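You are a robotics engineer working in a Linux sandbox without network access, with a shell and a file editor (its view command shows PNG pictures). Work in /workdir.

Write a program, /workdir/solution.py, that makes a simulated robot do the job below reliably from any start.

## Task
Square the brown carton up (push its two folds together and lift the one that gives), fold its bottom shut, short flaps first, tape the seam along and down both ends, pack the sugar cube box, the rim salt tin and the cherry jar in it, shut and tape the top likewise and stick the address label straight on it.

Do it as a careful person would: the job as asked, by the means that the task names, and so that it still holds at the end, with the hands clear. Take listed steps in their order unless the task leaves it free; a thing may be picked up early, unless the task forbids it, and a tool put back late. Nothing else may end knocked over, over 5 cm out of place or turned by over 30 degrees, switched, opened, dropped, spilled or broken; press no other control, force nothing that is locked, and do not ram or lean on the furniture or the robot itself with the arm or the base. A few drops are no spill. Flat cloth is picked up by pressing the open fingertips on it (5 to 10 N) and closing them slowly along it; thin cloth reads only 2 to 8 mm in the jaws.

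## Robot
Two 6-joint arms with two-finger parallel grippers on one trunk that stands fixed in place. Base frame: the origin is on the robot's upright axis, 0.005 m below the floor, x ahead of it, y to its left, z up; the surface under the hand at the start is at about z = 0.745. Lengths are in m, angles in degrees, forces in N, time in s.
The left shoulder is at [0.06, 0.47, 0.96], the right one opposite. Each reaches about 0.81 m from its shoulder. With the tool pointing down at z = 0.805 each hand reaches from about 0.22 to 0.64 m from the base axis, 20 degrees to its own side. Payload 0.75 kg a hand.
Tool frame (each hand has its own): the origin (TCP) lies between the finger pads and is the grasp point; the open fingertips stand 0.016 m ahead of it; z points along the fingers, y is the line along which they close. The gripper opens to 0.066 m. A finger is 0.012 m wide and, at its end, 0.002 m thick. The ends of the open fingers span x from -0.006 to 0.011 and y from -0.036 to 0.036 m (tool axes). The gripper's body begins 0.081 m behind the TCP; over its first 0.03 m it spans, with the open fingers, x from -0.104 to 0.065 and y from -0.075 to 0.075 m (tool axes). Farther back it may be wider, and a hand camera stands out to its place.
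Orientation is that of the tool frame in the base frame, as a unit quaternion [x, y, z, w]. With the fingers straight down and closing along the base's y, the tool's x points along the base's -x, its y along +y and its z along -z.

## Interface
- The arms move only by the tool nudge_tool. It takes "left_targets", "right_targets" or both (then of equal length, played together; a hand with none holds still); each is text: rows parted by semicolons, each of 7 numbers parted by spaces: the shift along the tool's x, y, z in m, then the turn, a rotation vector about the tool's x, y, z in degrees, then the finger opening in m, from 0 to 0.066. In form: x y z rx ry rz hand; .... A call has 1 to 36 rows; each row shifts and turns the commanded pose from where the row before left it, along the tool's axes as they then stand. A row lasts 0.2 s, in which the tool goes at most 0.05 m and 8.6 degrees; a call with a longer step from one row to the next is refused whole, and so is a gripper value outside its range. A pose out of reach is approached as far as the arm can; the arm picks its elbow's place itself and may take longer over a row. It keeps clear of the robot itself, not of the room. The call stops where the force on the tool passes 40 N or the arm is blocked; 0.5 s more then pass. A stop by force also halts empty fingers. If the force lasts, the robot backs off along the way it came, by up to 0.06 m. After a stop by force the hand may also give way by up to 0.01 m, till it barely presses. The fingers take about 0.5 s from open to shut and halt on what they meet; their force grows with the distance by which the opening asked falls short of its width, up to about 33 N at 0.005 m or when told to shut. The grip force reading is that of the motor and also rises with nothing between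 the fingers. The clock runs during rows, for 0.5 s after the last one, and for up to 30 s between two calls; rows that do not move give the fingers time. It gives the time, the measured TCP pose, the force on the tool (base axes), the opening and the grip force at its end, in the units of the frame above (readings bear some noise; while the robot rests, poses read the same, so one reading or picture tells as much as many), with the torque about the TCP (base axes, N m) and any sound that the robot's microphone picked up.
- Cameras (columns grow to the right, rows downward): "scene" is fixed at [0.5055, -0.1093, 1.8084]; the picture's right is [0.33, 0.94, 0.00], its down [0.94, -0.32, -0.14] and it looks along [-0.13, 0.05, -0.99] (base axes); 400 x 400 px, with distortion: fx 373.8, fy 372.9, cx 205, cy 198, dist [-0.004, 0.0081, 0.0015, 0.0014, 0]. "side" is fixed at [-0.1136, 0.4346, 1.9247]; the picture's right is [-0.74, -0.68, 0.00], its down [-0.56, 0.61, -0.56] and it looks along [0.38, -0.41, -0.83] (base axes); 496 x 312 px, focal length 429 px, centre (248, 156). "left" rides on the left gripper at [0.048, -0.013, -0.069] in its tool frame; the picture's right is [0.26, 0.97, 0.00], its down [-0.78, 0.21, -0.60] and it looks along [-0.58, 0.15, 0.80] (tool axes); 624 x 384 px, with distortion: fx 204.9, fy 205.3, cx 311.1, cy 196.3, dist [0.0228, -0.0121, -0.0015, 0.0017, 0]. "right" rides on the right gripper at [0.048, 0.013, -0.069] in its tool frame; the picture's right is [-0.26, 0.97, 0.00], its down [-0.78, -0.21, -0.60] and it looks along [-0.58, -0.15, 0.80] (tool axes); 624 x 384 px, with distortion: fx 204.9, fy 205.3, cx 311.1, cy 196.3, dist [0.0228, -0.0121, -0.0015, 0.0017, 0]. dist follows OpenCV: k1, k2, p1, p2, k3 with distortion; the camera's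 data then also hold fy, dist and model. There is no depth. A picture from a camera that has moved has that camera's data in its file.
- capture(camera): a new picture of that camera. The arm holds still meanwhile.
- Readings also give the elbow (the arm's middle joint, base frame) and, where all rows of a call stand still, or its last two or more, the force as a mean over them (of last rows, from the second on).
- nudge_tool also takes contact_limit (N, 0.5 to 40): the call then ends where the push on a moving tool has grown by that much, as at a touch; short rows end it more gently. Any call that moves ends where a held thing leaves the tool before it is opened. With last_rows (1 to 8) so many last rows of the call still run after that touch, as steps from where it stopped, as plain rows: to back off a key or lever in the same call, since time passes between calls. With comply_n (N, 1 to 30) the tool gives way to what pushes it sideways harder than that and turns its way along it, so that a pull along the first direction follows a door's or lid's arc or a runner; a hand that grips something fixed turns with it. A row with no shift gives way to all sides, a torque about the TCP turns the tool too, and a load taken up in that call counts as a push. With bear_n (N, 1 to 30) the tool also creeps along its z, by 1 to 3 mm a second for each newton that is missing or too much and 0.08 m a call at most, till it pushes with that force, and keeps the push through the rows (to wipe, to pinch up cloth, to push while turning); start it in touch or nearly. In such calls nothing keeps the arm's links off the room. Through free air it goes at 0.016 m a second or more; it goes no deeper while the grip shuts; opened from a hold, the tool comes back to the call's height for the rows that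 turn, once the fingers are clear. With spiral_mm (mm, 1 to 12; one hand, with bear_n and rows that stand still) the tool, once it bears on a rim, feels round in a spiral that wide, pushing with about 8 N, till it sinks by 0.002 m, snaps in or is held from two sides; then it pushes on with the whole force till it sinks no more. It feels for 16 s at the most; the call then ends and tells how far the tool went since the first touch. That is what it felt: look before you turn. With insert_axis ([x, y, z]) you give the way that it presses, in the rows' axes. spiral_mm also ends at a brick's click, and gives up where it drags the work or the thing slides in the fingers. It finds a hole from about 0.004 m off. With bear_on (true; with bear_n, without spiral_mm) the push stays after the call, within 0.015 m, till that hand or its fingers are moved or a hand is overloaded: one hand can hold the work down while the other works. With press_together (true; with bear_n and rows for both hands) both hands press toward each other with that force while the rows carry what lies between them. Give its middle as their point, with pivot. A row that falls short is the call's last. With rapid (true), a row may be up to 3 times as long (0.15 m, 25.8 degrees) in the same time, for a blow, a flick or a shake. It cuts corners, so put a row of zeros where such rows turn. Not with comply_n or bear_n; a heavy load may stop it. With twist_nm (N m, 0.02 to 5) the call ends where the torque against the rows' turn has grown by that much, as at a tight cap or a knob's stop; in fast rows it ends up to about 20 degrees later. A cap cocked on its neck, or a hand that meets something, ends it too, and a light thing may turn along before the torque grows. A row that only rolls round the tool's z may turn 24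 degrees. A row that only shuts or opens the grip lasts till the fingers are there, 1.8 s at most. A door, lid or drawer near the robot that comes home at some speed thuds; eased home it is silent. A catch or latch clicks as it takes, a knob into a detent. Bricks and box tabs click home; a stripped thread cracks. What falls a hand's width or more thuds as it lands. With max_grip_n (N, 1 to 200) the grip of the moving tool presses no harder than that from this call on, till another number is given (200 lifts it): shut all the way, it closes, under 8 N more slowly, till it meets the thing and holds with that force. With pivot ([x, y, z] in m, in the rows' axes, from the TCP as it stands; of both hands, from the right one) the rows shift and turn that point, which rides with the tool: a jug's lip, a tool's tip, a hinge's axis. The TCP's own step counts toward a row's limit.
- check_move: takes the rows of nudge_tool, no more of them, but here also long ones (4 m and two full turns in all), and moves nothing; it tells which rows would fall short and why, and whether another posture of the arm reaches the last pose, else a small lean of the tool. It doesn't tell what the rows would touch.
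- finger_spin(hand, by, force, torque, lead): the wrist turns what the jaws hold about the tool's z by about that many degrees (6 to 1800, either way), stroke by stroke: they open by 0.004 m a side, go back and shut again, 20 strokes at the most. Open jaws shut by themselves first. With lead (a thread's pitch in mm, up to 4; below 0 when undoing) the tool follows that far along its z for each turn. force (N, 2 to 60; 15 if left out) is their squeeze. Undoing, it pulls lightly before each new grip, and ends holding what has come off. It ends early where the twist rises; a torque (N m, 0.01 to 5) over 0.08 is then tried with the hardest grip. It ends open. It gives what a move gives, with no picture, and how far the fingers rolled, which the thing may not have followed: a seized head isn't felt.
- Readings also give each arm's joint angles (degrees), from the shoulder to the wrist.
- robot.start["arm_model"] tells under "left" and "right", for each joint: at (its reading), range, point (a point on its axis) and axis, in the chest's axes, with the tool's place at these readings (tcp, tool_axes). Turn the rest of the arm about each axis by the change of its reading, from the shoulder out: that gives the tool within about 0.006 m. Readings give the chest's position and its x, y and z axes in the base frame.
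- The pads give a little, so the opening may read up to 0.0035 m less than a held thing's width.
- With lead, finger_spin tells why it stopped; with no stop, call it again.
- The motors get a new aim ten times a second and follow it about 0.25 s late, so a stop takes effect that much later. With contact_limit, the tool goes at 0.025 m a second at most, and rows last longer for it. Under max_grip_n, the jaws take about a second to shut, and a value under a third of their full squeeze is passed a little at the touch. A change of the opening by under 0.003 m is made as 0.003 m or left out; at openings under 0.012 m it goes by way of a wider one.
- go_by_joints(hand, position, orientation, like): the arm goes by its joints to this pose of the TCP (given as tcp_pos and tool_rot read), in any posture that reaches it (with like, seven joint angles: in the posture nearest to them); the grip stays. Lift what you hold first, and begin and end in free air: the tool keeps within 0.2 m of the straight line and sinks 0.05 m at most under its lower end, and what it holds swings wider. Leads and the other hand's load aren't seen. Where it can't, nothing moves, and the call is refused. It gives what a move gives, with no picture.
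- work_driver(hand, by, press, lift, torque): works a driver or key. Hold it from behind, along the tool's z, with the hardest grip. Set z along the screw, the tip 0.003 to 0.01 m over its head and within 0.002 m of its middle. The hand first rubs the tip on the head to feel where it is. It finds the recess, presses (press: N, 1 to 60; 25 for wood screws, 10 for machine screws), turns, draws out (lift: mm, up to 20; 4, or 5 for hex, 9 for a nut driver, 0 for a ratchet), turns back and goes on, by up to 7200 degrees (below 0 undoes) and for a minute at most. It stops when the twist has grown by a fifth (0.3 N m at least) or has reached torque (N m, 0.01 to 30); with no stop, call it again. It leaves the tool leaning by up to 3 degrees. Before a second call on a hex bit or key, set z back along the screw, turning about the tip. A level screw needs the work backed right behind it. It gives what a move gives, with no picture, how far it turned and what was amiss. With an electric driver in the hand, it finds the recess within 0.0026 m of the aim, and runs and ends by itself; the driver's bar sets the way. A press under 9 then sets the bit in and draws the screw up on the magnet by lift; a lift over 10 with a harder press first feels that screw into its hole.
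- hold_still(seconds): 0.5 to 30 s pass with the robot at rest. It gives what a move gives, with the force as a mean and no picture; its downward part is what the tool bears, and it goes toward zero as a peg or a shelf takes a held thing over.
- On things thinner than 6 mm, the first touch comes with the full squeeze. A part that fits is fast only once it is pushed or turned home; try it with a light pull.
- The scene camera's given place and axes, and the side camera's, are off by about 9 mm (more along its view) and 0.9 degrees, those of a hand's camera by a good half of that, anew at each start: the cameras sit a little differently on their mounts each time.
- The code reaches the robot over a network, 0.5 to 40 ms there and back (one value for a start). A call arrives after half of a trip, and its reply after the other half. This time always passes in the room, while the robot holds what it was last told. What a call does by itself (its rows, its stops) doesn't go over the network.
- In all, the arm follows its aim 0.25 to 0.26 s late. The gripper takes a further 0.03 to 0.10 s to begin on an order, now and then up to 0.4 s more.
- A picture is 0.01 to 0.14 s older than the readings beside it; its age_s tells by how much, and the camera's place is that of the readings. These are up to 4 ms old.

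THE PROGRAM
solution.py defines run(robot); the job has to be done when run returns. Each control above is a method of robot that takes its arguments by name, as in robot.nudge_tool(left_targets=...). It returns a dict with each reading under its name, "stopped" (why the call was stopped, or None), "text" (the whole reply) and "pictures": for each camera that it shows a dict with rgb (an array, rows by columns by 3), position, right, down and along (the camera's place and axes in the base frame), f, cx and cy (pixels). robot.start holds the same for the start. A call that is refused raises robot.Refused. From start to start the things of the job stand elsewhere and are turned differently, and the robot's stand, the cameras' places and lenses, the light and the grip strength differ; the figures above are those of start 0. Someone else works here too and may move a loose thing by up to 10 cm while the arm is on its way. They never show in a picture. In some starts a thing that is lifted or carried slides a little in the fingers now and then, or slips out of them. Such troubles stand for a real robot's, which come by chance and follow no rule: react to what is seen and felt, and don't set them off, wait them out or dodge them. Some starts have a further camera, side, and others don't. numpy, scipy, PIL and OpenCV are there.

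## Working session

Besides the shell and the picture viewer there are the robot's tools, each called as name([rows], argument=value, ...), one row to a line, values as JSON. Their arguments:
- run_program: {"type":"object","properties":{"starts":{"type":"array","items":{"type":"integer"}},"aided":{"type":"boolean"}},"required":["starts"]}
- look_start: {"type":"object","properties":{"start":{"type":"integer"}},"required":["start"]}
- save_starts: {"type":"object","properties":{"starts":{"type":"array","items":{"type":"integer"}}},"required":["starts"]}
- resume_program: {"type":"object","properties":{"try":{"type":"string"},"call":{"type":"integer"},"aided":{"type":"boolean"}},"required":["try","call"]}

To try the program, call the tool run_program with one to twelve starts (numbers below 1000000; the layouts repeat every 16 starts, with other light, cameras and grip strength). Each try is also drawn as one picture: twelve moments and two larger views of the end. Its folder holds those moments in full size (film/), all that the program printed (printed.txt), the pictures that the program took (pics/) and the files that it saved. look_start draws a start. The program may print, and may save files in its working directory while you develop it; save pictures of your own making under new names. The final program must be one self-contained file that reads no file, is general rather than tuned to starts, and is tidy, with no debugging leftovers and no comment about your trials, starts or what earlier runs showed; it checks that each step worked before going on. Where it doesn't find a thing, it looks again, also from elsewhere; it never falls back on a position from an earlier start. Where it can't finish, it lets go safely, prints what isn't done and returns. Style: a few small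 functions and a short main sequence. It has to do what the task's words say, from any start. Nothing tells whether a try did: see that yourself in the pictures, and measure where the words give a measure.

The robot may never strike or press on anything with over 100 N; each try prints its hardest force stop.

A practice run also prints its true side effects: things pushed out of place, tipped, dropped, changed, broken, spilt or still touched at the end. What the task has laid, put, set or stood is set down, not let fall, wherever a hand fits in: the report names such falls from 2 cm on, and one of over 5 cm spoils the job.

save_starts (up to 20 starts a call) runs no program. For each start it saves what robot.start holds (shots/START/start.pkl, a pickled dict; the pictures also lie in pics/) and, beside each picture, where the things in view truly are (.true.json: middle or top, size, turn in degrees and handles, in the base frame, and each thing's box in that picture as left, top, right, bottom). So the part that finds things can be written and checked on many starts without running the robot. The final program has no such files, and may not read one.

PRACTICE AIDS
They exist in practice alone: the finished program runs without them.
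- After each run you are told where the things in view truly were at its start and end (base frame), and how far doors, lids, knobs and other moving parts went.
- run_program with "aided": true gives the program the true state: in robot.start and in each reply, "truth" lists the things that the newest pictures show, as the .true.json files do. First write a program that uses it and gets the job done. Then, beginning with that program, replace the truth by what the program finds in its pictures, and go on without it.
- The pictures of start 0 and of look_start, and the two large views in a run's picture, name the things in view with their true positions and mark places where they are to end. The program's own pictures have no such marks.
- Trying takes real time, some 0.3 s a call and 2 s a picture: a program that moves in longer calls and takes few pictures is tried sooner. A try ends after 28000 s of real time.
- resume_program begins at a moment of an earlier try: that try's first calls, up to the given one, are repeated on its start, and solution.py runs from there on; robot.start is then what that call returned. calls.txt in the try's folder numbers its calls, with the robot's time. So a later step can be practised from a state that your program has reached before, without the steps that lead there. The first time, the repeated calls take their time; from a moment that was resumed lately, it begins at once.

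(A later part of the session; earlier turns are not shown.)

View /workdir/tmp/v.png

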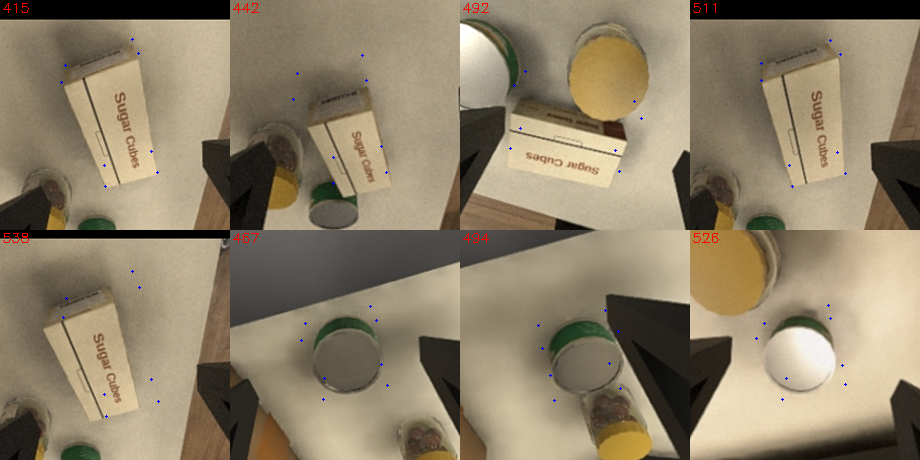

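```bash
cd /workdir && wc -l src/*.py && cat src/10_core.py src/22_things.py
```

```text
  419 src/10_core.py
  169 src/20_view.py
   95 src/22_things.py
   60 src/25_eyes.py
  179 src/28_cell.py
  105 src/30_plan.py
  224 src/40_carton.py
  156 src/45_flaps.py
  116 src/50_tape.py
  147 src/60_pack.py
   56 src/70_label.py
   37 src/90_main.py
 1763 total
"""Erects a flat carton, tapes its bottom, packs three goods, tapes its top and labels it."""
import contextlib
import copy
import itertools
from functools import cached_property

import cv2
import numpy as np
from numpy.lib.stride_tricks import sliding_window_view
from scipy.optimize import least_squares
from scipy.spatial.transform import Rotation

X, Y, Z = np.eye(3)
OPEN = 0.066
CLEAR = 1.16


class Failed(Exception):
    """A step did not work."""


class Cramped(Failed):
    """A motion was not begun, for lack of room."""


def require(condition, complaint):
    if not condition:
        raise Failed(complaint)


# ---------------------------------------------------------------- geometry

def unit(v):
    return np.asarray(v, float) / np.linalg.norm(v)


def shift(x=0.0, y=0.0, z=0.0):
    pose = np.eye(4)
    pose[:3, 3] = x, y, z
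    return pose


def turn(axis, degrees, about=(0.0, 0.0, 0.0)):
    pose = np.eye(4)
    pose[:3, :3] = cv2.Rodrigues(unit(axis) * np.radians(degrees))[0]
    pose[:3, 3] = about - pose[:3, :3] @ about
    return pose


def twist(six):
    """The pose given by a shift and a rotation vector."""
    pose = shift(*six[:3])
    pose[:3, :3] = cv2.Rodrigues(np.array(six[3:], float))[0]
    return pose


def place(x, y, z, yaw):
    return shift(x, y, z) @ turn(Z, yaw)


def inverse(pose):
    return np.linalg.inv(pose)


def apply(pose, points):
    return np.asarray(points, float) @ pose[:3, :3].T + pose[:3, 3]


def rotvec(pose):
    return Rotation.from_matrix(pose[:3, :3]).as_rotvec()


def yaw_of(pose):
    return np.degrees(np.arctan2(pose[1, 0], pose[0, 0]))


def wrap(degrees, period=360.0):
    return (degrees + period / 2) % period - period / 2


def heading(yaw, dip=0.0):
    """Unit vector with this bearing that points so many degrees below level."""
    yaw, dip = np.radians([yaw, dip])
    return np.array([np.cos(yaw) * np.cos(dip), np.sin(yaw) * np.cos(dip), -np.sin(dip)])


def tool(point, yaw, dip, roll=0.0):
    """Tool pose whose fingers point along heading(yaw, dip); at roll 0 they close level."""
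    return shift(*point) @ turn(Z, yaw) @ turn(Y, 90 + dip) @ turn(Z, roll)


def tips(point, yaw, dip, roll=0.0):
    """As tool, but the point is where the fingertips end."""
    return tool(point, yaw, dip, roll) @ shift(z=-0.016)


def between(a, b, share):
    pose = a @ twist(np.r_[0, 0, 0, rotvec(inverse(a) @ b) * share])
    pose[:3, 3] = a[:3, 3] + share * (b[:3, 3] - a[:3, 3])
    return pose


def alike(pose, other):
    """A level pose, turned half round if that brings it nearer to another."""
    return pose @ turn(Z, 180 * (pose[:3, 0] @ other[:3, 0] < 0))


def apart(a, b):
    """Distance and angle between two poses."""
    step = inverse(a) @ b
    return np.linalg.norm(step[:3, 3]), np.degrees(np.linalg.norm(rotvec(step)))


def divide(starts, routes, step, degrees):
    """Cuts routes of equal length into the same number of short straight steps."""
    fine = [[] for _ in routes]
    for goals in zip(*routes):
        count = 1 + int(max(max(np.divide(apart(a, b), (step, degrees))) for a, b in zip(starts, goals)))
        for poses, a, b in zip(fine, starts, goals):
            poses += [between(a, b, (i + 1) / count) for i in range(count)]
        starts = goals
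    return fine


def grid(*axes):
    return np.stack(np.meshgrid(*axes, indexing="ij"), -1).reshape(-1, len(axes))


def around(pose, xs, ys, yaws=(0,)):
    """Poses shifted and turned from a pose in all these ways, the nearest first."""
    changes = sorted(grid(xs, ys, yaws), key=lambda change: np.linalg.norm(change * (1, 1, 0.003)))
    return [shift(x, y) @ turn(Z, yaw, pose[:3, 3]) @ pose for x, y, yaw in changes]


def span(reach, pitch):
    return np.arange(-reach, reach + pitch / 2, pitch)


# ---------------------------------------------------------------- arms

UPPER_ARM, FOREARM, HAND = np.array([0.05955, 0.0, 0.3]), 0.3, 0.1997
JOINT_LOW = np.radians([-170, -98, 12, -171, -101, -171])
JOINT_HIGH = np.radians([170, 69.5, 161, 171, 122, 171])
PUSHING_ELBOW = np.radians(52)
FRICTION = np.radians([0.17, 1.12, 0.55, 0.2, 0.25, 0.2])
SAG = np.radians([0, 0.2, 0.125, 0.8, 0.45, 0])
STIFFNESS = np.array([160.0, 230.0, 400.0, 72.0, 110.0, 20.0])
FINGER_BALLS = np.array([(side * x, radius, z, radius) for side in (-1, 1) for x, z, radius in
                         ((0.005, 0.014, 0.002), (0.007, -0.004, 0.005), (0.01, -0.024, 0.009), (0.017, -0.054, 0.014))])
HAND_BALLS = [(x, y, -0.09, 0.015) for x in (-0.01, 0.01) for y in (-0.06, -0.03, 0.03, 0.06)] + [
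    (0.054, -0.013, -0.084, 0.015), (0.054, 0.013, -0.084, 0.015), (-0.085, 0, -0.117, 0.03),
    (-0.005, 0, -0.125, 0.033), (-0.005, 0, -0.165, 0.033), (0, 0, -0.2, 0.035)]
NO_LOAD = 0.0, np.zeros((1, 4))


def spin(axis, angle):
    c, s = np.cos(angle), np.sin(angle)
    return np.array([[[1, 0, 0], [0, c, -s], [0, s, c]],
                     [[c, 0, s], [0, 1, 0], [-s, 0, c]],
                     [[c, -s, 0], [s, c, 0], [0, 0, 1]]][axis])


class Arm:
    """Kinematics and servo model of one arm. Joint angles are true ones: reading plus offset.

    Its load is a mass and balls (x, y, z, radius) in the tool's frame, the first at the centre of gravity."""

    def __init__(self, side, start):
        self.side = side
        self.signs = np.array([-1, 1, 1, -1, 1, -1]) if side == "left" else np.ones(6)
        self.shoulder = np.add(start["chest position"], start["arm_model"][side]["point"][1])
        self.offset = np.zeros(6)
        self.load, self.held, self.taken = NO_LOAD, None, None
        self.grip = OPEN
        self.read(start)
        self.restart()

    def read(self, reply):
        self.reading = np.radians(np.delete(reply[self.side + "_joint angles"], 2)) * self.signs
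        self.width = reply[self.side + "_grip_width"]
        self.force = np.array(reply[self.side + "_wrist_force"])

    def restart(self):
        self.sent, self.goal = self.fk(self.reading), self.reading.copy()
        self.drift, self.push = np.zeros(6), np.zeros(3)

    @property
    def q(self):
        return self.goal + self.offset

    @property
    def aim(self):
        return self.fk(self.q)

    @property
    def pose(self):
        return self.fk(self.reading + self.offset)

    @property
    def lost_load(self):
        return self.load is not NO_LOAD and self.width < self.grip + 0.005

    def chain(self, q):
        """Tool pose, a point on each joint's axis, and the axes."""
        waist = spin(2, q[0])
        elbow = self.shoulder + waist @ spin(1, q[1]) @ UPPER_ARM
        fore = waist @ spin(1, q[1] + q[2] - np.pi / 2)
        wrist = elbow + FOREARM * fore[:, 0]
        hand = fore @ spin(0, q[3]) @ spin(1, q[4])
        pose = shift(*(wrist + HAND * hand[:, 0]))
        pose[:3, :3] = hand @ spin(0, q[5]) @ spin(1, np.pi / 2)
        points = np.array([self.shoulder, self.shoulder, elbow, wrist, wrist, wrist])
        return pose, points, np.array([Z, waist[:, 1], waist[:, 1], fore[:, 0], hand[:, 1], hand[:, 0]])

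    def fk(self, q):
        return self.chain(q)[0]

    def balls(self, q):
        """Balls that fill the forearm, the hand and its load."""
        pose, points, _ = self.chain(q)
        finger = FINGER_BALLS + (0, self.grip / 2, 0, 0)
        balls = np.vstack([finger, finger * (1, -1, 1, 1), HAND_BALLS, self.load[1]])
        forearm = np.linspace(points[3], points[2], 8)[1:5]
        return np.r_[np.c_[apply(pose, balls[:, :3]), balls[:, 3]], np.c_[forearm, [0.028] * 4]]

    def leeway(self, path):
        """About how far the hand could stray from a path before a joint reached its end or the wrist came straight."""
        q = np.array(path) - self.offset
        bend = np.min(q[:, 4] * np.sign(q[0, 4])) - 0.06
        return min(0.2 * np.min([q - JOINT_LOW, JOINT_HIGH - q]), 0.2 * bend, 1 - np.cos((q[:, 2].min() - JOINT_LOW[2]) / 2))

    def postures(self, pose):
        """The joint angles that give a pose, with the wrist bent either way."""
        wrist = pose[:3, 3] - HAND * pose[:3, 2] - self.shoulder
        out, span, upper = np.hypot(*wrist[:2]), np.linalg.norm(wrist), np.linalg.norm(UPPER_ARM)
        if not 0.1 < span < upper + FOREARM:
            return []
        lean = np.arctan2(out, wrist[2]) - np.arccos((upper ** 2 + span ** 2 - FOREARM ** 2) / (2 * upper * span))
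        a, b = np.arctan2(wrist[1], wrist[0]), lean - np.arctan2(UPPER_ARM[0], UPPER_ARM[2])
        c = (np.arctan2(out - upper * np.sin(lean), wrist[2] - upper * np.cos(lean)) - b) % (2 * np.pi)
        m = (spin(2, a) @ spin(1, b + c - np.pi / 2)).T @ pose[:3, :3] @ spin(1, -np.pi / 2)
        both = np.array([[a, b, c, np.arctan2(s * m[1, 0], -s * m[2, 0]), s * np.arccos(np.clip(m[0, 0], -1, 1)),
                          np.arctan2(s * m[0, 1], s * m[0, 2])] for s in (1, -1)])
        return [q for q in both if np.all((q - self.offset > JOINT_LOW) & (q - self.offset < JOINT_HIGH))]

    def ik(self, pose, near=None):
        """The posture for a pose that continues from `near`; None if there is none."""
        near = self.q if near is None else near
        return next((q for q in self.postures(pose) if abs(q[3] - near[3]) < np.pi / 2 and abs(q[5] - near[5]) < 2), None)

    def follows(self, q, route):
        """Whether the arm can go along the whole route from posture q."""
        for pose in divide([self.fk(q)], [route], 0.05, 12)[0]:
            q = self.ik(pose, q)
            if q is None:
                return False
        return True

    def entry(self, route):
        """The nearest posture from which the whole route can be followed."""
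        for q in sorted(self.postures(route[0]), key=lambda q: np.abs(q - self.q).sum()):
            if self.follows(q, route):
                return q
        raise Failed("the %s arm does not reach" % self.side)

    def climb(self, q, height):
        """Postures that take the hand from q straight up to a height, with the wrist held stiff."""
        path = [q]
        for _ in range(25):
            pose, points, axes = self.chain(path[-1])
            rise = min(height - min(pose[2, 3], points[3, 2]), 0.035)
            if rise < 0.005:
                break
            rates = np.cross(axes[:3], pose[:3, 3] - points[:3])
            change = np.linalg.solve(rates @ rates.T + 0.001 * np.eye(3), rates @ Z * rise)
            path.append(np.clip(path[-1] + np.r_[change, 0, 0, 0], JOINT_LOW + self.offset, JOINT_HIGH + self.offset))
        return path

    def order(self, q):
        """The pose to command so that the joints come to rest at q despite friction and weight."""
        pose, points, axes = self.chain(q)
        elbow, wrist = points[2], points[3]
        links = [(0.79, 0.25 * self.shoulder + 0.75 * elbow, 2), (0.73, 0.38 * elbow + 0.62 * wrist, 3),
                 (0.67, apply(pose, [-0.01, 0, -0.114]), 6)]

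        def torque(mass, centre, joints=6):
            return 9.81 * mass * np.sum(np.cross(points - centre, Z) * axes, 1) * (np.arange(6) < joints)

        self.drift = np.clip(self.drift + (q - self.q) / np.radians(0.1), -1, 1)
        self.goal = q - self.offset
        strain = torque(self.load[0], apply(pose, self.load[1][0, :3])) - np.cross(axes, pose[:3, 3] - points) @ self.push
        sag = SAG * sum(torque(*link) for link in links) + strain / STIFFNESS
        return self.fk(np.minimum(self.goal + self.drift * FRICTION - sag, JOINT_HIGH + 0.007))

    def rows(self, order, count):
        """Rows of nudge_tool that take the commanded pose to `order`."""
        start, rows = self.sent, []
        for i in range(count):
            step = inverse(self.sent) @ between(start, order, (i + 1) / count)
            rows.append(" ".join("%.6f" % v for v in (*step[:3, 3], *np.degrees(rotvec(step)), self.grip)))
            self.sent = self.sent @ step
        return rows


class Rig:
    """Both arms, moved in true base coordinates."""

    def __init__(self, robot):
        self.robot = robot
        self.arms = self.left, self.right = Arm("left", robot.start), Arm("right", robot.start)

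    def note(self, reply):
        for arm in self.arms:
            arm.read(reply)
        return reply

    def wait(self):
        self.note(self.robot.hold_still(seconds=0.5))

    def send(self, paths, slowness=1, **options):
        """Has the robot run joint paths together. False if it stops short."""
        rows = {arm: [] for arm in paths}
        for i in range(max(map(len, paths.values()))):
            goals = {arm: path[min(i, len(path) - 1)] for arm, path in paths.items()}
            swing = max(np.abs(q - arm.q).max() for arm, q in goals.items()) / np.radians(10)
            orders = {arm: arm.order(q) for arm, q in goals.items()}
            count = 1 + int(max(swing, *(max(np.divide(apart(arm.sent, orders[arm]), (0.049, 8.5))) for arm in paths)))
            for arm in paths:
                rows[arm] += arm.rows(orders[arm], count * slowness)
        for i in range(0, max(map(len, rows.values())), 36):
            targets = {arm.side + "_targets": ";".join(rows[arm][i:i + 36]) for arm in paths}
            reply = self.note(self.robot.nudge_tool(**targets, **options))
            if reply["stopped"] or "out of reach" in reply["text"]:
                return False
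        return True

    def play(self, paths, **options):
        """Runs joint paths together. After a stop, which the joints' friction alone can cause, it goes on more slowly."""
        for slowness in (1, 2, 4, 4):
            if self.send(paths, slowness, **options):
                return
            paths = {arm: paths.get(arm, [arm.q]) for arm in self.arms}
            for arm in self.arms:
                self.resync(arm)
            require(not any(arm.lost_load for arm in paths), "something has slipped out of the fingers")
            done = max(np.argmin(np.abs(np.subtract(path, arm.q)).sum(1)) for arm, path in paths.items())
            paths = {arm: path[min(done, len(path) - 1):] for arm, path in paths.items()}
        raise Failed("a move was cut short")

    def jump(self, arm, q):
        """Lets the robot find its own way to a posture. False if it finds none."""
        before = arm.goal, arm.drift
        pose = arm.order(q)
        try:
            self.note(self.robot.go_by_joints(hand=arm.side, position=pose[:3, 3].tolist(),
                                              orientation=Rotation.from_matrix(pose[:3, :3]).as_quat().tolist(),
                                              like=np.insert(np.degrees(arm.goal) * arm.signs, 2, 0).tolist()))
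        except self.robot.Refused:
            arm.goal, arm.drift = before
            return False
        arm.sent = pose
        return True

    def resync(self, arm):
        """Makes the commanded pose known, where the arm now stands."""
        push = arm.push
        arm.restart()
        self.jump(arm, arm.q)
        if push.any():
            arm.push = push
            self.send({arm: [arm.q]})

    def trace(self, routes, step, degrees):
        """Joint paths that take each tool along straight lines through its list of poses."""
        paths = {arm: [arm.q] for arm in routes}
        for arm, poses in zip(routes, divide([arm.aim for arm in routes], list(routes.values()), step, degrees)):
            for pose in poses:
                paths[arm].append(arm.ik(pose, paths[arm][-1]))
                if paths[arm][-1] is None:
                    raise Failed("the %s arm does not reach" % arm.side)
        return {arm: path[1:] + path[-1:] for arm, path in paths.items()}

    def move(self, routes, step=0.01, degrees=5.0):
        self.play(self.trace(routes, step, degrees))

    def swing(self, goals, degrees=6.0):
        """Takes each arm to its joint angles by turning all joints evenly."""
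        count = 1 + int(max(np.abs(q - arm.q).max() for arm, q in goals.items()) / np.radians(degrees))
        self.play({arm: [*np.linspace(arm.q, q, count + 1)[1:], q] for arm, q in goals.items()})

    def rise(self, *arms, height=CLEAR):
        self.play({arm: arm.climb(arm.q, height) for arm in arms})

    def park(self, arm):
        """Takes a hand out of the other's way."""
        self.rise(arm)
        self.swing({arm: arm.q * (0, 1, 1, 1, 1, 1)})

    def enter(self, routes, height=CLEAR):
        """Brings each hand to the first pose of its route, in a posture that suits all of it."""
        self.descend({arm: arm.entry(route) for arm, route in routes.items()}, height)

    def descend(self, goals, height=CLEAR):
        """Takes each arm to its joint angles from above."""
        self.rise(*goals, height=height)
        descents = {arm: arm.climb(q, height)[::-1] for arm, q in goals.items()}
        for arm, path in descents.items():
            if path[0][4] * arm.q[4] > 0.05 or not self.jump(arm, path[0]):
                self.swing({arm: path[0]})
        self.play(descents)

    def jaws(self, arm, width, force=200):
        arm.grip = width
        self.play({arm: [arm.q] * 3}, max_grip_n=force)

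    def bear(self, arm, newtons):
        """Has a hand press down where it stands, until told otherwise."""
        for arm.push in np.linspace(arm.push, -newtons * Z, 3)[1:]:
            self.move({arm: [arm.aim]})


# ---------------------------------------------------------------- the things of the job

LONG, WIDE, SHUT, UNFOLDED = 0.124, 0.089, 0.0585, 0.142
FLAT = np.array([(side * x, y, z) for side in (-1, 1) for x, y, z in (
    (0.141, 0.118, 0), (0.141, 0.118, 0.004), (0.137, 0.118, 0.007), (0.141, -0.052, 0.012),
    (0.141, -0.288, 0.013), (0.137, -0.288, 0.007), (0.141, -0.119, 0))])


class Thing:
    """Something on the table: its looks, the boxes that hold it, and its level pose once that is known."""

    def __init__(self, name, marks, boxes, pitch, yaws=ROUND):
        self.name, self.marks, self.boxes, self.pitch, self.yaws = name, marks, np.array(boxes), pitch, np.array(yaws)
        self.pose = None

    @cached_property
    def points(self):
        return np.vstack([grid(*(np.linspace(low, high, 2 + int((high - low) / 0.05)) for low, high in box.T)) for box in self.boxes])

    def at(self, pose):
        """The same thing, imagined elsewhere."""
        other = copy.copy(self)
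        other.pose = pose
        return other

    def grown(self):
        return Thing(self.name, None, self.boxes + [[-0.008], [0.008]], None).at(self.pose)

    def spot(self, views, near, reach, least=0.3):
        """Looks for the thing within some reach of a point of the table. False if the views do not show it there."""
        steps = span(reach, self.pitch)
        pose, score = search(views, self.marks, near[2], near[0] + steps, near[1] + steps, self.yaws)
        if score > least:
            self.pose = pose if self.pose is None else alike(pose, self.pose)
        return score > least


class Carton(Thing):
    """The squared carton. In its own frame x runs along the seams and z toward the flaps that are next to shut;
    its ends lie `below` and `above` its middle, and it is rolled about x."""

    def __init__(self, pose, roll, below, above):
        self.roll, self.ends, self.skew = roll, (below, above), 0.0
        own = np.r_[grid((-LONG, LONG), (-0.084, 0.084), (0.004 - below, above - 0.004)), grid((-0.119, 0.119), (-WIDE, WIDE), (-below, above))]
        self.stance = shift(z=-apply(turn(X, roll), own)[:, 2].min()) @ turn(X, roll)
        self.corners, self.shear = apply(self.stance, own), np.outer(own[:, 1], X)
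        super().__init__("carton", None, [[self.corners.min(0), self.corners.max(0)]], None)
        self.pose = pose

    @property
    def frame(self):
        return self.pose @ self.stance


def known_things():
    drawings = [(u, v, 0) for v, row in ((0.225, (-0.14, -0.043, 0.055, 0.153)), (0.135, (-0.143, -0.045, 0.055)), (0.062, (-0.085, 0.103)))
                for u in row]
    board = shift(-0.0965) @ turn(Y, -62) @ turn(Z, -90)
    text, handle = line(-0.027, 0.027, 0.0085, 0.034), line(-0.145, -0.04, -0.019, 0.045)
    things = {
        "flat": Thing("flat carton", [(*border(-0.142, 0.142, -0.29, 0.12, 0, gap), WARM, 0.25) for gap in (0.045, 0.02)],
                      [[(-0.142, -0.29, 0), (0.142, 0.12, 0.013)]], 0.02, range(-48, 49, 8)),
        "sugar": Thing("sugar cube box",
                       [(text, text + 0.011 * Y, RED, 0.12), (text, text - 0.011 * Y, RED, 0.12),
                        (line(-0.04, 0.04, -0.005, 0.034), line(-0.04, 0.04, -0.0105, 0.034), BRIGHT, 0.15),
                        (*border(-0.045, 0.045, -0.025, 0.025, 0.034, 0.003), None, 0.15)],
                       [[(-0.045, -0.025, 0), (0.045, 0.025, 0.034)]], 0.007, range(0, 360, 15)),
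        "tin": Thing("rim salt tin",
                     [(arc(0.027, 0.017, 50), arc(0.045, 0, 80), GREEN, 0.25), (arc(0.027, 0.017, 50), arc(0.005, 0.034, 50), GREEN, 0.25),
                      (arc(0.0265, 0.026, 65), arc(0.023, 0.034, 70), GREEN, 0.2), (arc(0.026, 0.009, 65), arc(0.03, 0.001, 75), GREEN, 0.2),
                      (ring(0.024, 0.034), ring(0.029, 0.034), None, 0.2)],
                     [[(-0.027, -0.027, 0), (0.027, 0.027, 0.034)]], 0.008),
        "jar": Thing("cherry jar",
                     [(ring(0.008, 0.06), ring(0.042, 0.06), YELLOW, 0.5), (ring(0.016, 0.06), ring(0.034, 0.055), YELLOW, 0.5),
                      (ring(0.0205, 0.06), ring(0.0275, 0.056), YELLOW, 0.5)],
                     [[(-0.025, -0.025, 0), (0.025, 0.025, 0.06)]], 0.008),
        "feeder": Thing("label feeder",
                        [(grid([-0.005, 0.02, 0.04], [-0.027, 0.027], [0.075]), grid([-0.005, 0.02, 0.04], [-0.049, 0.049], [0.075]), BRIGHT, 0.8),
                         (grid([0.04], [-0.027, 0, 0.027], [0.075]), grid([0.071], [-0.045, 0, 0.045], [0.075]), BRIGHT, 0.8),
                         (*border(-0.057, 0.057, -0.038, 0.038, 0.075, 0.003), BRIGHT, 0.7)],
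                        [[(-0.033, -0.06, 0), (0.085, 0.06, 0.075)], [(-0.057, -0.038, 0.07), (0, 0.038, 0.075)]], 0.01, range(-90, 91, 10)),
        "gun": Thing("tape gun",
                     [(ring(0.018, 0.054, 0.036, 0.008), ring(0.075, 0.054, 0.036, 0.008), RED, 0.35),
                      (np.r_[handle, handle], np.r_[handle - 0.035 * Y, handle + 0.035 * Y], RED, 0.35),
                      (ring(0.033, 0.054, 0.036, 0.008), ring(0.042, 0.054, 0.036, 0.008), RED - YELLOW, 0.5),
                      (np.r_[handle - 0.007 * Y, handle + 0.007 * Y], np.r_[handle - 0.015 * Y, handle + 0.015 * Y], None, 0.4)],
                     [[(-0.154, -0.03, 0), (-0.02, -0.008, 0.045)], [(-0.022, -0.047, 0), (0.088, 0.063, 0.058)],
                      [(0.07, -0.063, 0), (0.154, 0.01, 0.058)]], 0.015, range(-90, 91, 8)),
        "leaflet": Thing("leaflet", [(apply(board, drawings), apply(board @ shift(*off), drawings), WARM, 0.3)
                                     for off in ((-0.045, 0.04), (0.045, -0.045), (0.05, 0.03), (-0.05, -0.035))],
                         [[(-0.0965 + 0.0235 * i, -0.21, 0), (0.0965, 0.21, 0.0442 * (i + 1))] for i in range(6)], 0.02, range(-40, 41, 8))}
    things["flat"].corners, things["flat"].shear = FLAT, 0 * FLAT
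    return things
```

```bash
cd /workdir && cat src/28_cell.py src/30_plan.py
```

```text
class Cell(Rig):
    """The robot with its cameras and what it knows of its table."""

    def __init__(self, robot):
        super().__init__(robot)
        self.cameras = {arm: Camera(arm.side if arm else "scene", robot.start, arm) for arm in (*self.arms, None)}
        self.things = known_things()
        self.carton = self.things.pop("flat")
        self.table = self.gun_home = self.views = None

    def besides(self, *things):
        return [thing for thing in (self.carton, *self.things.values()) if thing not in things]

    def leave(self, room):
        """Tells a rehearsal of a margin."""

    def fill(self, points):
        """Tells a rehearsal that something will pass through these points."""

    def avoid(self, arm, thing):
        """Tells a rehearsal that a hand should now be clear of a thing which it touches at other times."""

    def stand(self, points):
        """Tells a rehearsal that these points need the table under them."""

    def holds(self, arm, low, high, name):
        require(low < arm.width < high, "the hand does not hold the " + name)

    def put_back(self, arm):
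        """Sets a hand's load down where it was taken."""
        path = arm.climb(arm.taken, arm.fk(arm.taken)[2, 3] + 0.105)
        if apart(arm.aim, arm.fk(arm.taken))[0] > 0.12:
            self.descend({arm: path[-1]})
        self.swing({arm: arm.taken}, 0.6)
        arm.load = NO_LOAD
        self.jaws(arm, min(arm.width + 0.024, OPEN))
        self.play({arm: path})

    def let_go(self, *arms):
        """Frees hands after a step that went wrong, as far as they can move."""
        for arm in arms:
            arm.push = np.zeros(3)
            with contextlib.suppress(Failed):
                if arm.load is not NO_LOAD and not arm.lost_load:
                    self.put_back(arm)
                arm.load = NO_LOAD
                self.jaws(arm, max(arm.grip, 0.02))
                self.move({arm: [shift(z=0.01) @ arm.aim @ shift(z=-0.03)]})
            with contextlib.suppress(Failed):
                self.park(arm)

    def feel(self, steps, count, give, free=np.inf):
        """Moves hands on by small steps until they lag by `give` more than in free air. Gives their lag in free air."""
        def lag():
            return sum((arm.aim - arm.pose)[:3, 3] @ unit(step) for arm, step in steps.items())

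        for _ in range(count):
            if lag() > free + give:
                return free
            self.move({arm: [shift(*step) @ arm.aim] for arm, step in steps.items()})
            free = min(free, lag())
        raise Failed("the fingers met nothing")

    def touch_table(self, arm):
        """Corrects an arm's height by touching the table."""
        lever = np.linalg.norm((arm.aim[:3, 3] - arm.shoulder)[:2])
        self.feel({arm: -0.004 * lever * Z}, 20, 0.001 + 0.015 * lever ** 2)
        corners = apply(arm.pose, grid((-0.006, 0.006), (-arm.grip / 2, arm.grip / 2), [0.016]))
        error = corners[:, 2].min() - self.carton.pose[2, 3]
        require(error < 0.006, "the fingers do not get down to the table")
        arm.shoulder, arm.sent, arm.goal = arm.shoulder - error * Z, shift(z=-error) @ arm.sent, arm.reading

    def look(self, *arms):
        self.wait()
        return [self.cameras[arm].look(self.robot) for arm in arms]

    def watch(self, arms, point, distance, swerve=0):
        """Turns empty hands toward a point from some distance."""
        self.rise(*arms)
        for arm in arms:
            arm.grip = OPEN
        self.enter({arm: [viewpoint(arm, point, distance, swerve)] for arm in arms})

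    def find(self, thing, views, near, reach, arms):
        """Finds a thing in some views, and looks again from elsewhere while they do not show it."""
        swerves = [-25, 25, 0]
        while not (views and thing.spot(views, near, reach)):
            require(swerves, "the %s is not to be seen" % thing.name)
            self.watch(arms, near, 0.36, swerves.pop())
            views += self.look(*arms, None)

    def confirm(self, arm, thing):
        """Takes a last look at a thing under the hand. Fails, after finding it anew, if it has been moved."""
        before, views = thing.pose, self.look(arm)
        seen = thing.spot(views, before[:3, 3], 0.004, 0.66) or thing.spot(views, before[:3, 3], 0.03, 0.42)
        if not seen:
            self.find(thing, [], before[:3, 3], 0.2, [arm])
        require(seen and np.all(np.less(apart(before, thing.pose), (0.018, 12))), "the %s has been moved" % thing.name)

    def locate(self, *shapes, arms=None):
        """Finds the carton near where it should be, in the one of these shapes that fits best."""
        arms, views = arms or self.arms, []
        for swerve in (0, 25, -25):
            self.watch(arms, apply(shapes[0].pose, 0.06 * Z), 0.37, swerve)
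            views += self.look(*arms, None)
            fits = [fit_carton(views, shape) for shape in shapes]
            best = np.argmax([hits for *_, hits in fits])
            if fits[best][2] > 50:
                self.carton, self.views = shapes[best], views
                self.carton.pose, self.carton.skew, _ = fits[best]
                return self.carton
        raise Failed("the carton is not to be seen")

    def shows(self, marks):
        """Whether the carton had these marks on it when it was last located."""
        (x, y, z), steps = self.carton.frame[:3, 3], span(0.008, 0.004)
        return search(self.views, marks, z, x + steps, y + steps, [yaw_of(self.carton.pose)])[1] > 0.4


def viewpoint(arm, point, distance, swerve):
    """A pose within easy reach in which the hand points at a point."""
    bearing = np.degrees(np.arctan2(*(point - arm.shoulder)[1::-1])) + swerve
    for dip in (62, 52, 72, 44, 82, 36, 92):
        pose = tool(point, bearing, dip) @ shift(0.12 * distance, 0, -distance)
        if any(arm.leeway([q]) > 0.01 and (arm.chain(q)[1][3] - arm.shoulder) @ heading(bearing) > 0.1 for q in arm.postures(pose)):
            break
    return pose


def fit_carton(views, carton):
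    """The carton's pose and skew in degrees as the views show it, and how many points of its outline agree."""
    poses = around(carton.pose, span(0.12, 0.015), span(0.12, 0.015), span(28, 7))
    corners, scores = np.array([apply(pose, carton.corners) for pose in poses]), np.zeros(len(poses))
    for view in views:
        mixes, _, normals = outline(view, corners[0])
        pixels = view.project(mixes @ corners)
        for gap in (0.008, 0.02):
            step = normals * gap * view.camera.focal / np.linalg.norm(mixes @ corners[0] - view.pose[:3, 3], axis=1)[:, None]
            inner, outer = (sample(view.figure, pixels + side * step) for side in (-1, 1))
            scores += np.nansum(inner - outer, 1) + np.nansum(np.minimum(inner - 0.7, 0), 1)
    rough = poses[np.argmax(scores)]

    def body(numbers):
        x, y, yaw, skew = numbers
        return apply(rough @ place(x, y, 0, yaw), carton.corners + np.radians(skew) * carton.shear)

    (x, y, yaw, skew), hits = fit_edges(views, body, np.array([0.02, 0.02, 8, 5]), (14, 8, 5, 4))
    return rough @ place(x, y, 0, yaw), skew, hits


def find_table(views, things):
    """An outline around the things that keeps well inside the table, which is paler than card and than the floor."""
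    middles = np.array([thing.pose[:3, 3] for thing in things])
    xs, ys = (np.arange(row.min() - reach, row.max() + reach, 0.01) for row, reach in zip(middles.T, (0.25, 0.14)))
    spots = grid(xs, ys, middles[:1, 2]).reshape(len(xs), len(ys), 3)
    tones = np.array([sample(view.tone, view.project(spots)) - view.camera.card for view in views])
    brown, pale = tones @ WARM > -0.2, (tones @ WARM < -0.2) & (tones @ BRIGHT > 0)
    inside = cv2.erode((pale.sum(0) > 2 * brown.sum(0) + 1).astype(np.uint8), np.ones((5, 5))) > 0
    return cv2.convexHull(np.r_[spots[inside], middles][:, :2].astype(np.float32))


def survey(cell):
    """Looks over the whole table, calibrates the robot and finds everything."""
    for arm in cell.arms:
        cell.resync(arm)
    cell.rise(*cell.arms)
    views = []
    for i, pair in enumerate(SURVEY):
        cell.swing({arm: arm.postures(tool(view[:3], *view[3:]))[0] for arm, view in zip(cell.arms, pair)})
        views += cell.look(*cell.arms, *[None] * (i % 6 == 1))
    flat = cell.carton
    cell.find(flat, views, np.array([0.38, -0.16, 0.74]), 0.24, cell.arms)
    flat.pose = calibrate(views, flat.pose)
    for name, thing in cell.things.items():
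        x, y = {"gun": (0.45, -0.58), "leaflet": (0.7, -0.25)}.get(name, (0.45, 0.18))
        cell.find(thing, views, np.array([x, y, flat.pose[2, 3]]), 0.32, [cell.left if y > 0 else cell.right])
    cell.table, cell.gun_home = find_table(views, cell.besides()), cell.things["gun"].pose


# ---------------------------------------------------------------- planning

AMPLE = 0.015
ROBOT_BASE = [(-0.3, -0.8, 0.78), (0.186, 0.8, 0.846)]


class Rehearsal(Rig):
    """Goes through motions in thought and keeps the least room that they leave. Fails where that gets too small."""

    def __init__(self, cell, things, least):
        self.arms = self.left, self.right = [copy.copy(arm) for arm in cell.arms]
        self.cell, self.things, self.least, self.room = cell, things, least, AMPLE
        solids = [(np.eye(4), np.array(ROBOT_BASE))] + [(thing.pose, box) for thing in things for box in thing.boxes]
        self.frames = np.array([inverse(pose @ shift(*box.mean(0))) for pose, box in solids])
        self.halves = np.array([np.diff(box, axis=0) / 2 for _, box in solids])

    def leave(self, room):
        self.room = min(self.room, room)
        require(self.room > self.least, "there is no room")

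    def also(self, motion, options, things=None):
        """Counts the room that a separate motion has at best."""
        self.leave(rehearse(self.cell, motion, options, self.things if things is None else things, self.least)[1])

    def fill(self, points, radii=0.0):
        out = np.abs(points @ self.frames[:, :3, :3].transpose(0, 2, 1) + self.frames[:, None, :3, 3]) - self.halves
        self.leave(np.min(np.linalg.norm(np.maximum(out, 0), axis=2) + np.minimum(out.max(2), 0) - radii))

    def avoid(self, arm, thing):
        other, balls = Rehearsal(self.cell, [thing], self.least), arm.balls(arm.q)
        other.fill(balls[:, :3], balls[:, 3])
        self.leave(other.room)

    def stand(self, points):
        self.leave(min(cv2.pointPolygonTest(self.cell.table, (x, y), True) for x, y, _ in points) - 0.005)

    def look(self, *arms):
        return []

    def confirm(self, arm, thing):
        pass

    def holds(self, arm, low, high, name):
        pass

    def feel(self, steps, count, give, free=None):
        self.move({arm: [shift(*count / 3 * step) @ arm.aim] for arm, step in steps.items()})

    def touch_table(self, arm):
        self.stand([arm.aim[:3, 3]])
        self.move({arm: [shift(z=-0.012) @ arm.aim]})

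    def trace(self, routes, step, degrees):
        paths = super().trace(routes, 0.03, 12)
        self.leave(min(arm.leeway([arm.q, *path]) for arm, path in paths.items()))
        return paths

    def play(self, paths, **options):
        for arm, path in paths.items():
            balls = np.vstack([arm.balls(q) for q in path])
            self.fill(balls[:, :3], balls[:, 3])
            self.jump(arm, path[-1])
        left, right = (arm.balls(arm.q) for arm in self.arms)
        self.leave(0.005 + np.min(np.linalg.norm(left[:, None, :3] - right[:, :3], axis=2) - left[:, 3:] - right[:, 3]))

    def jump(self, arm, q):
        arm.goal = arm.reading = q - arm.offset
        return True

    def swing(self, goals, degrees=None):
        super().swing(goals, 15)


def rehearse(cell, motion, options, things, least=-0.004):
    """The best of the first options for a motion among some things, and the room it leaves. The less room, the more are tried."""
    best = None
    for i, option in enumerate(options):
        rehearsal = Rehearsal(cell, things, least)
        with contextlib.suppress(Failed):
            motion(rehearsal, *option)
            best, least = (option, rehearsal.room), rehearsal.room + 0.001
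        if best and least >= 0.8 * AMPLE * 0.99 ** i:
            break
    if not best:
        raise Cramped("there is no room to " + motion.__name__.replace("_", " "))
    return best


def possible(cell, motion, options, things, least):
    try:
        return rehearse(cell, motion, options, things, least)[0]
    except Failed:
        return None


def choose(cell, motion, options, things, least=-0.004):
    return rehearse(cell, motion, options, things, least)[0]


def perform(cell, motion, options, things):
    option = choose(cell, motion, options, things)
    motion(cell, *option)
    return option
```

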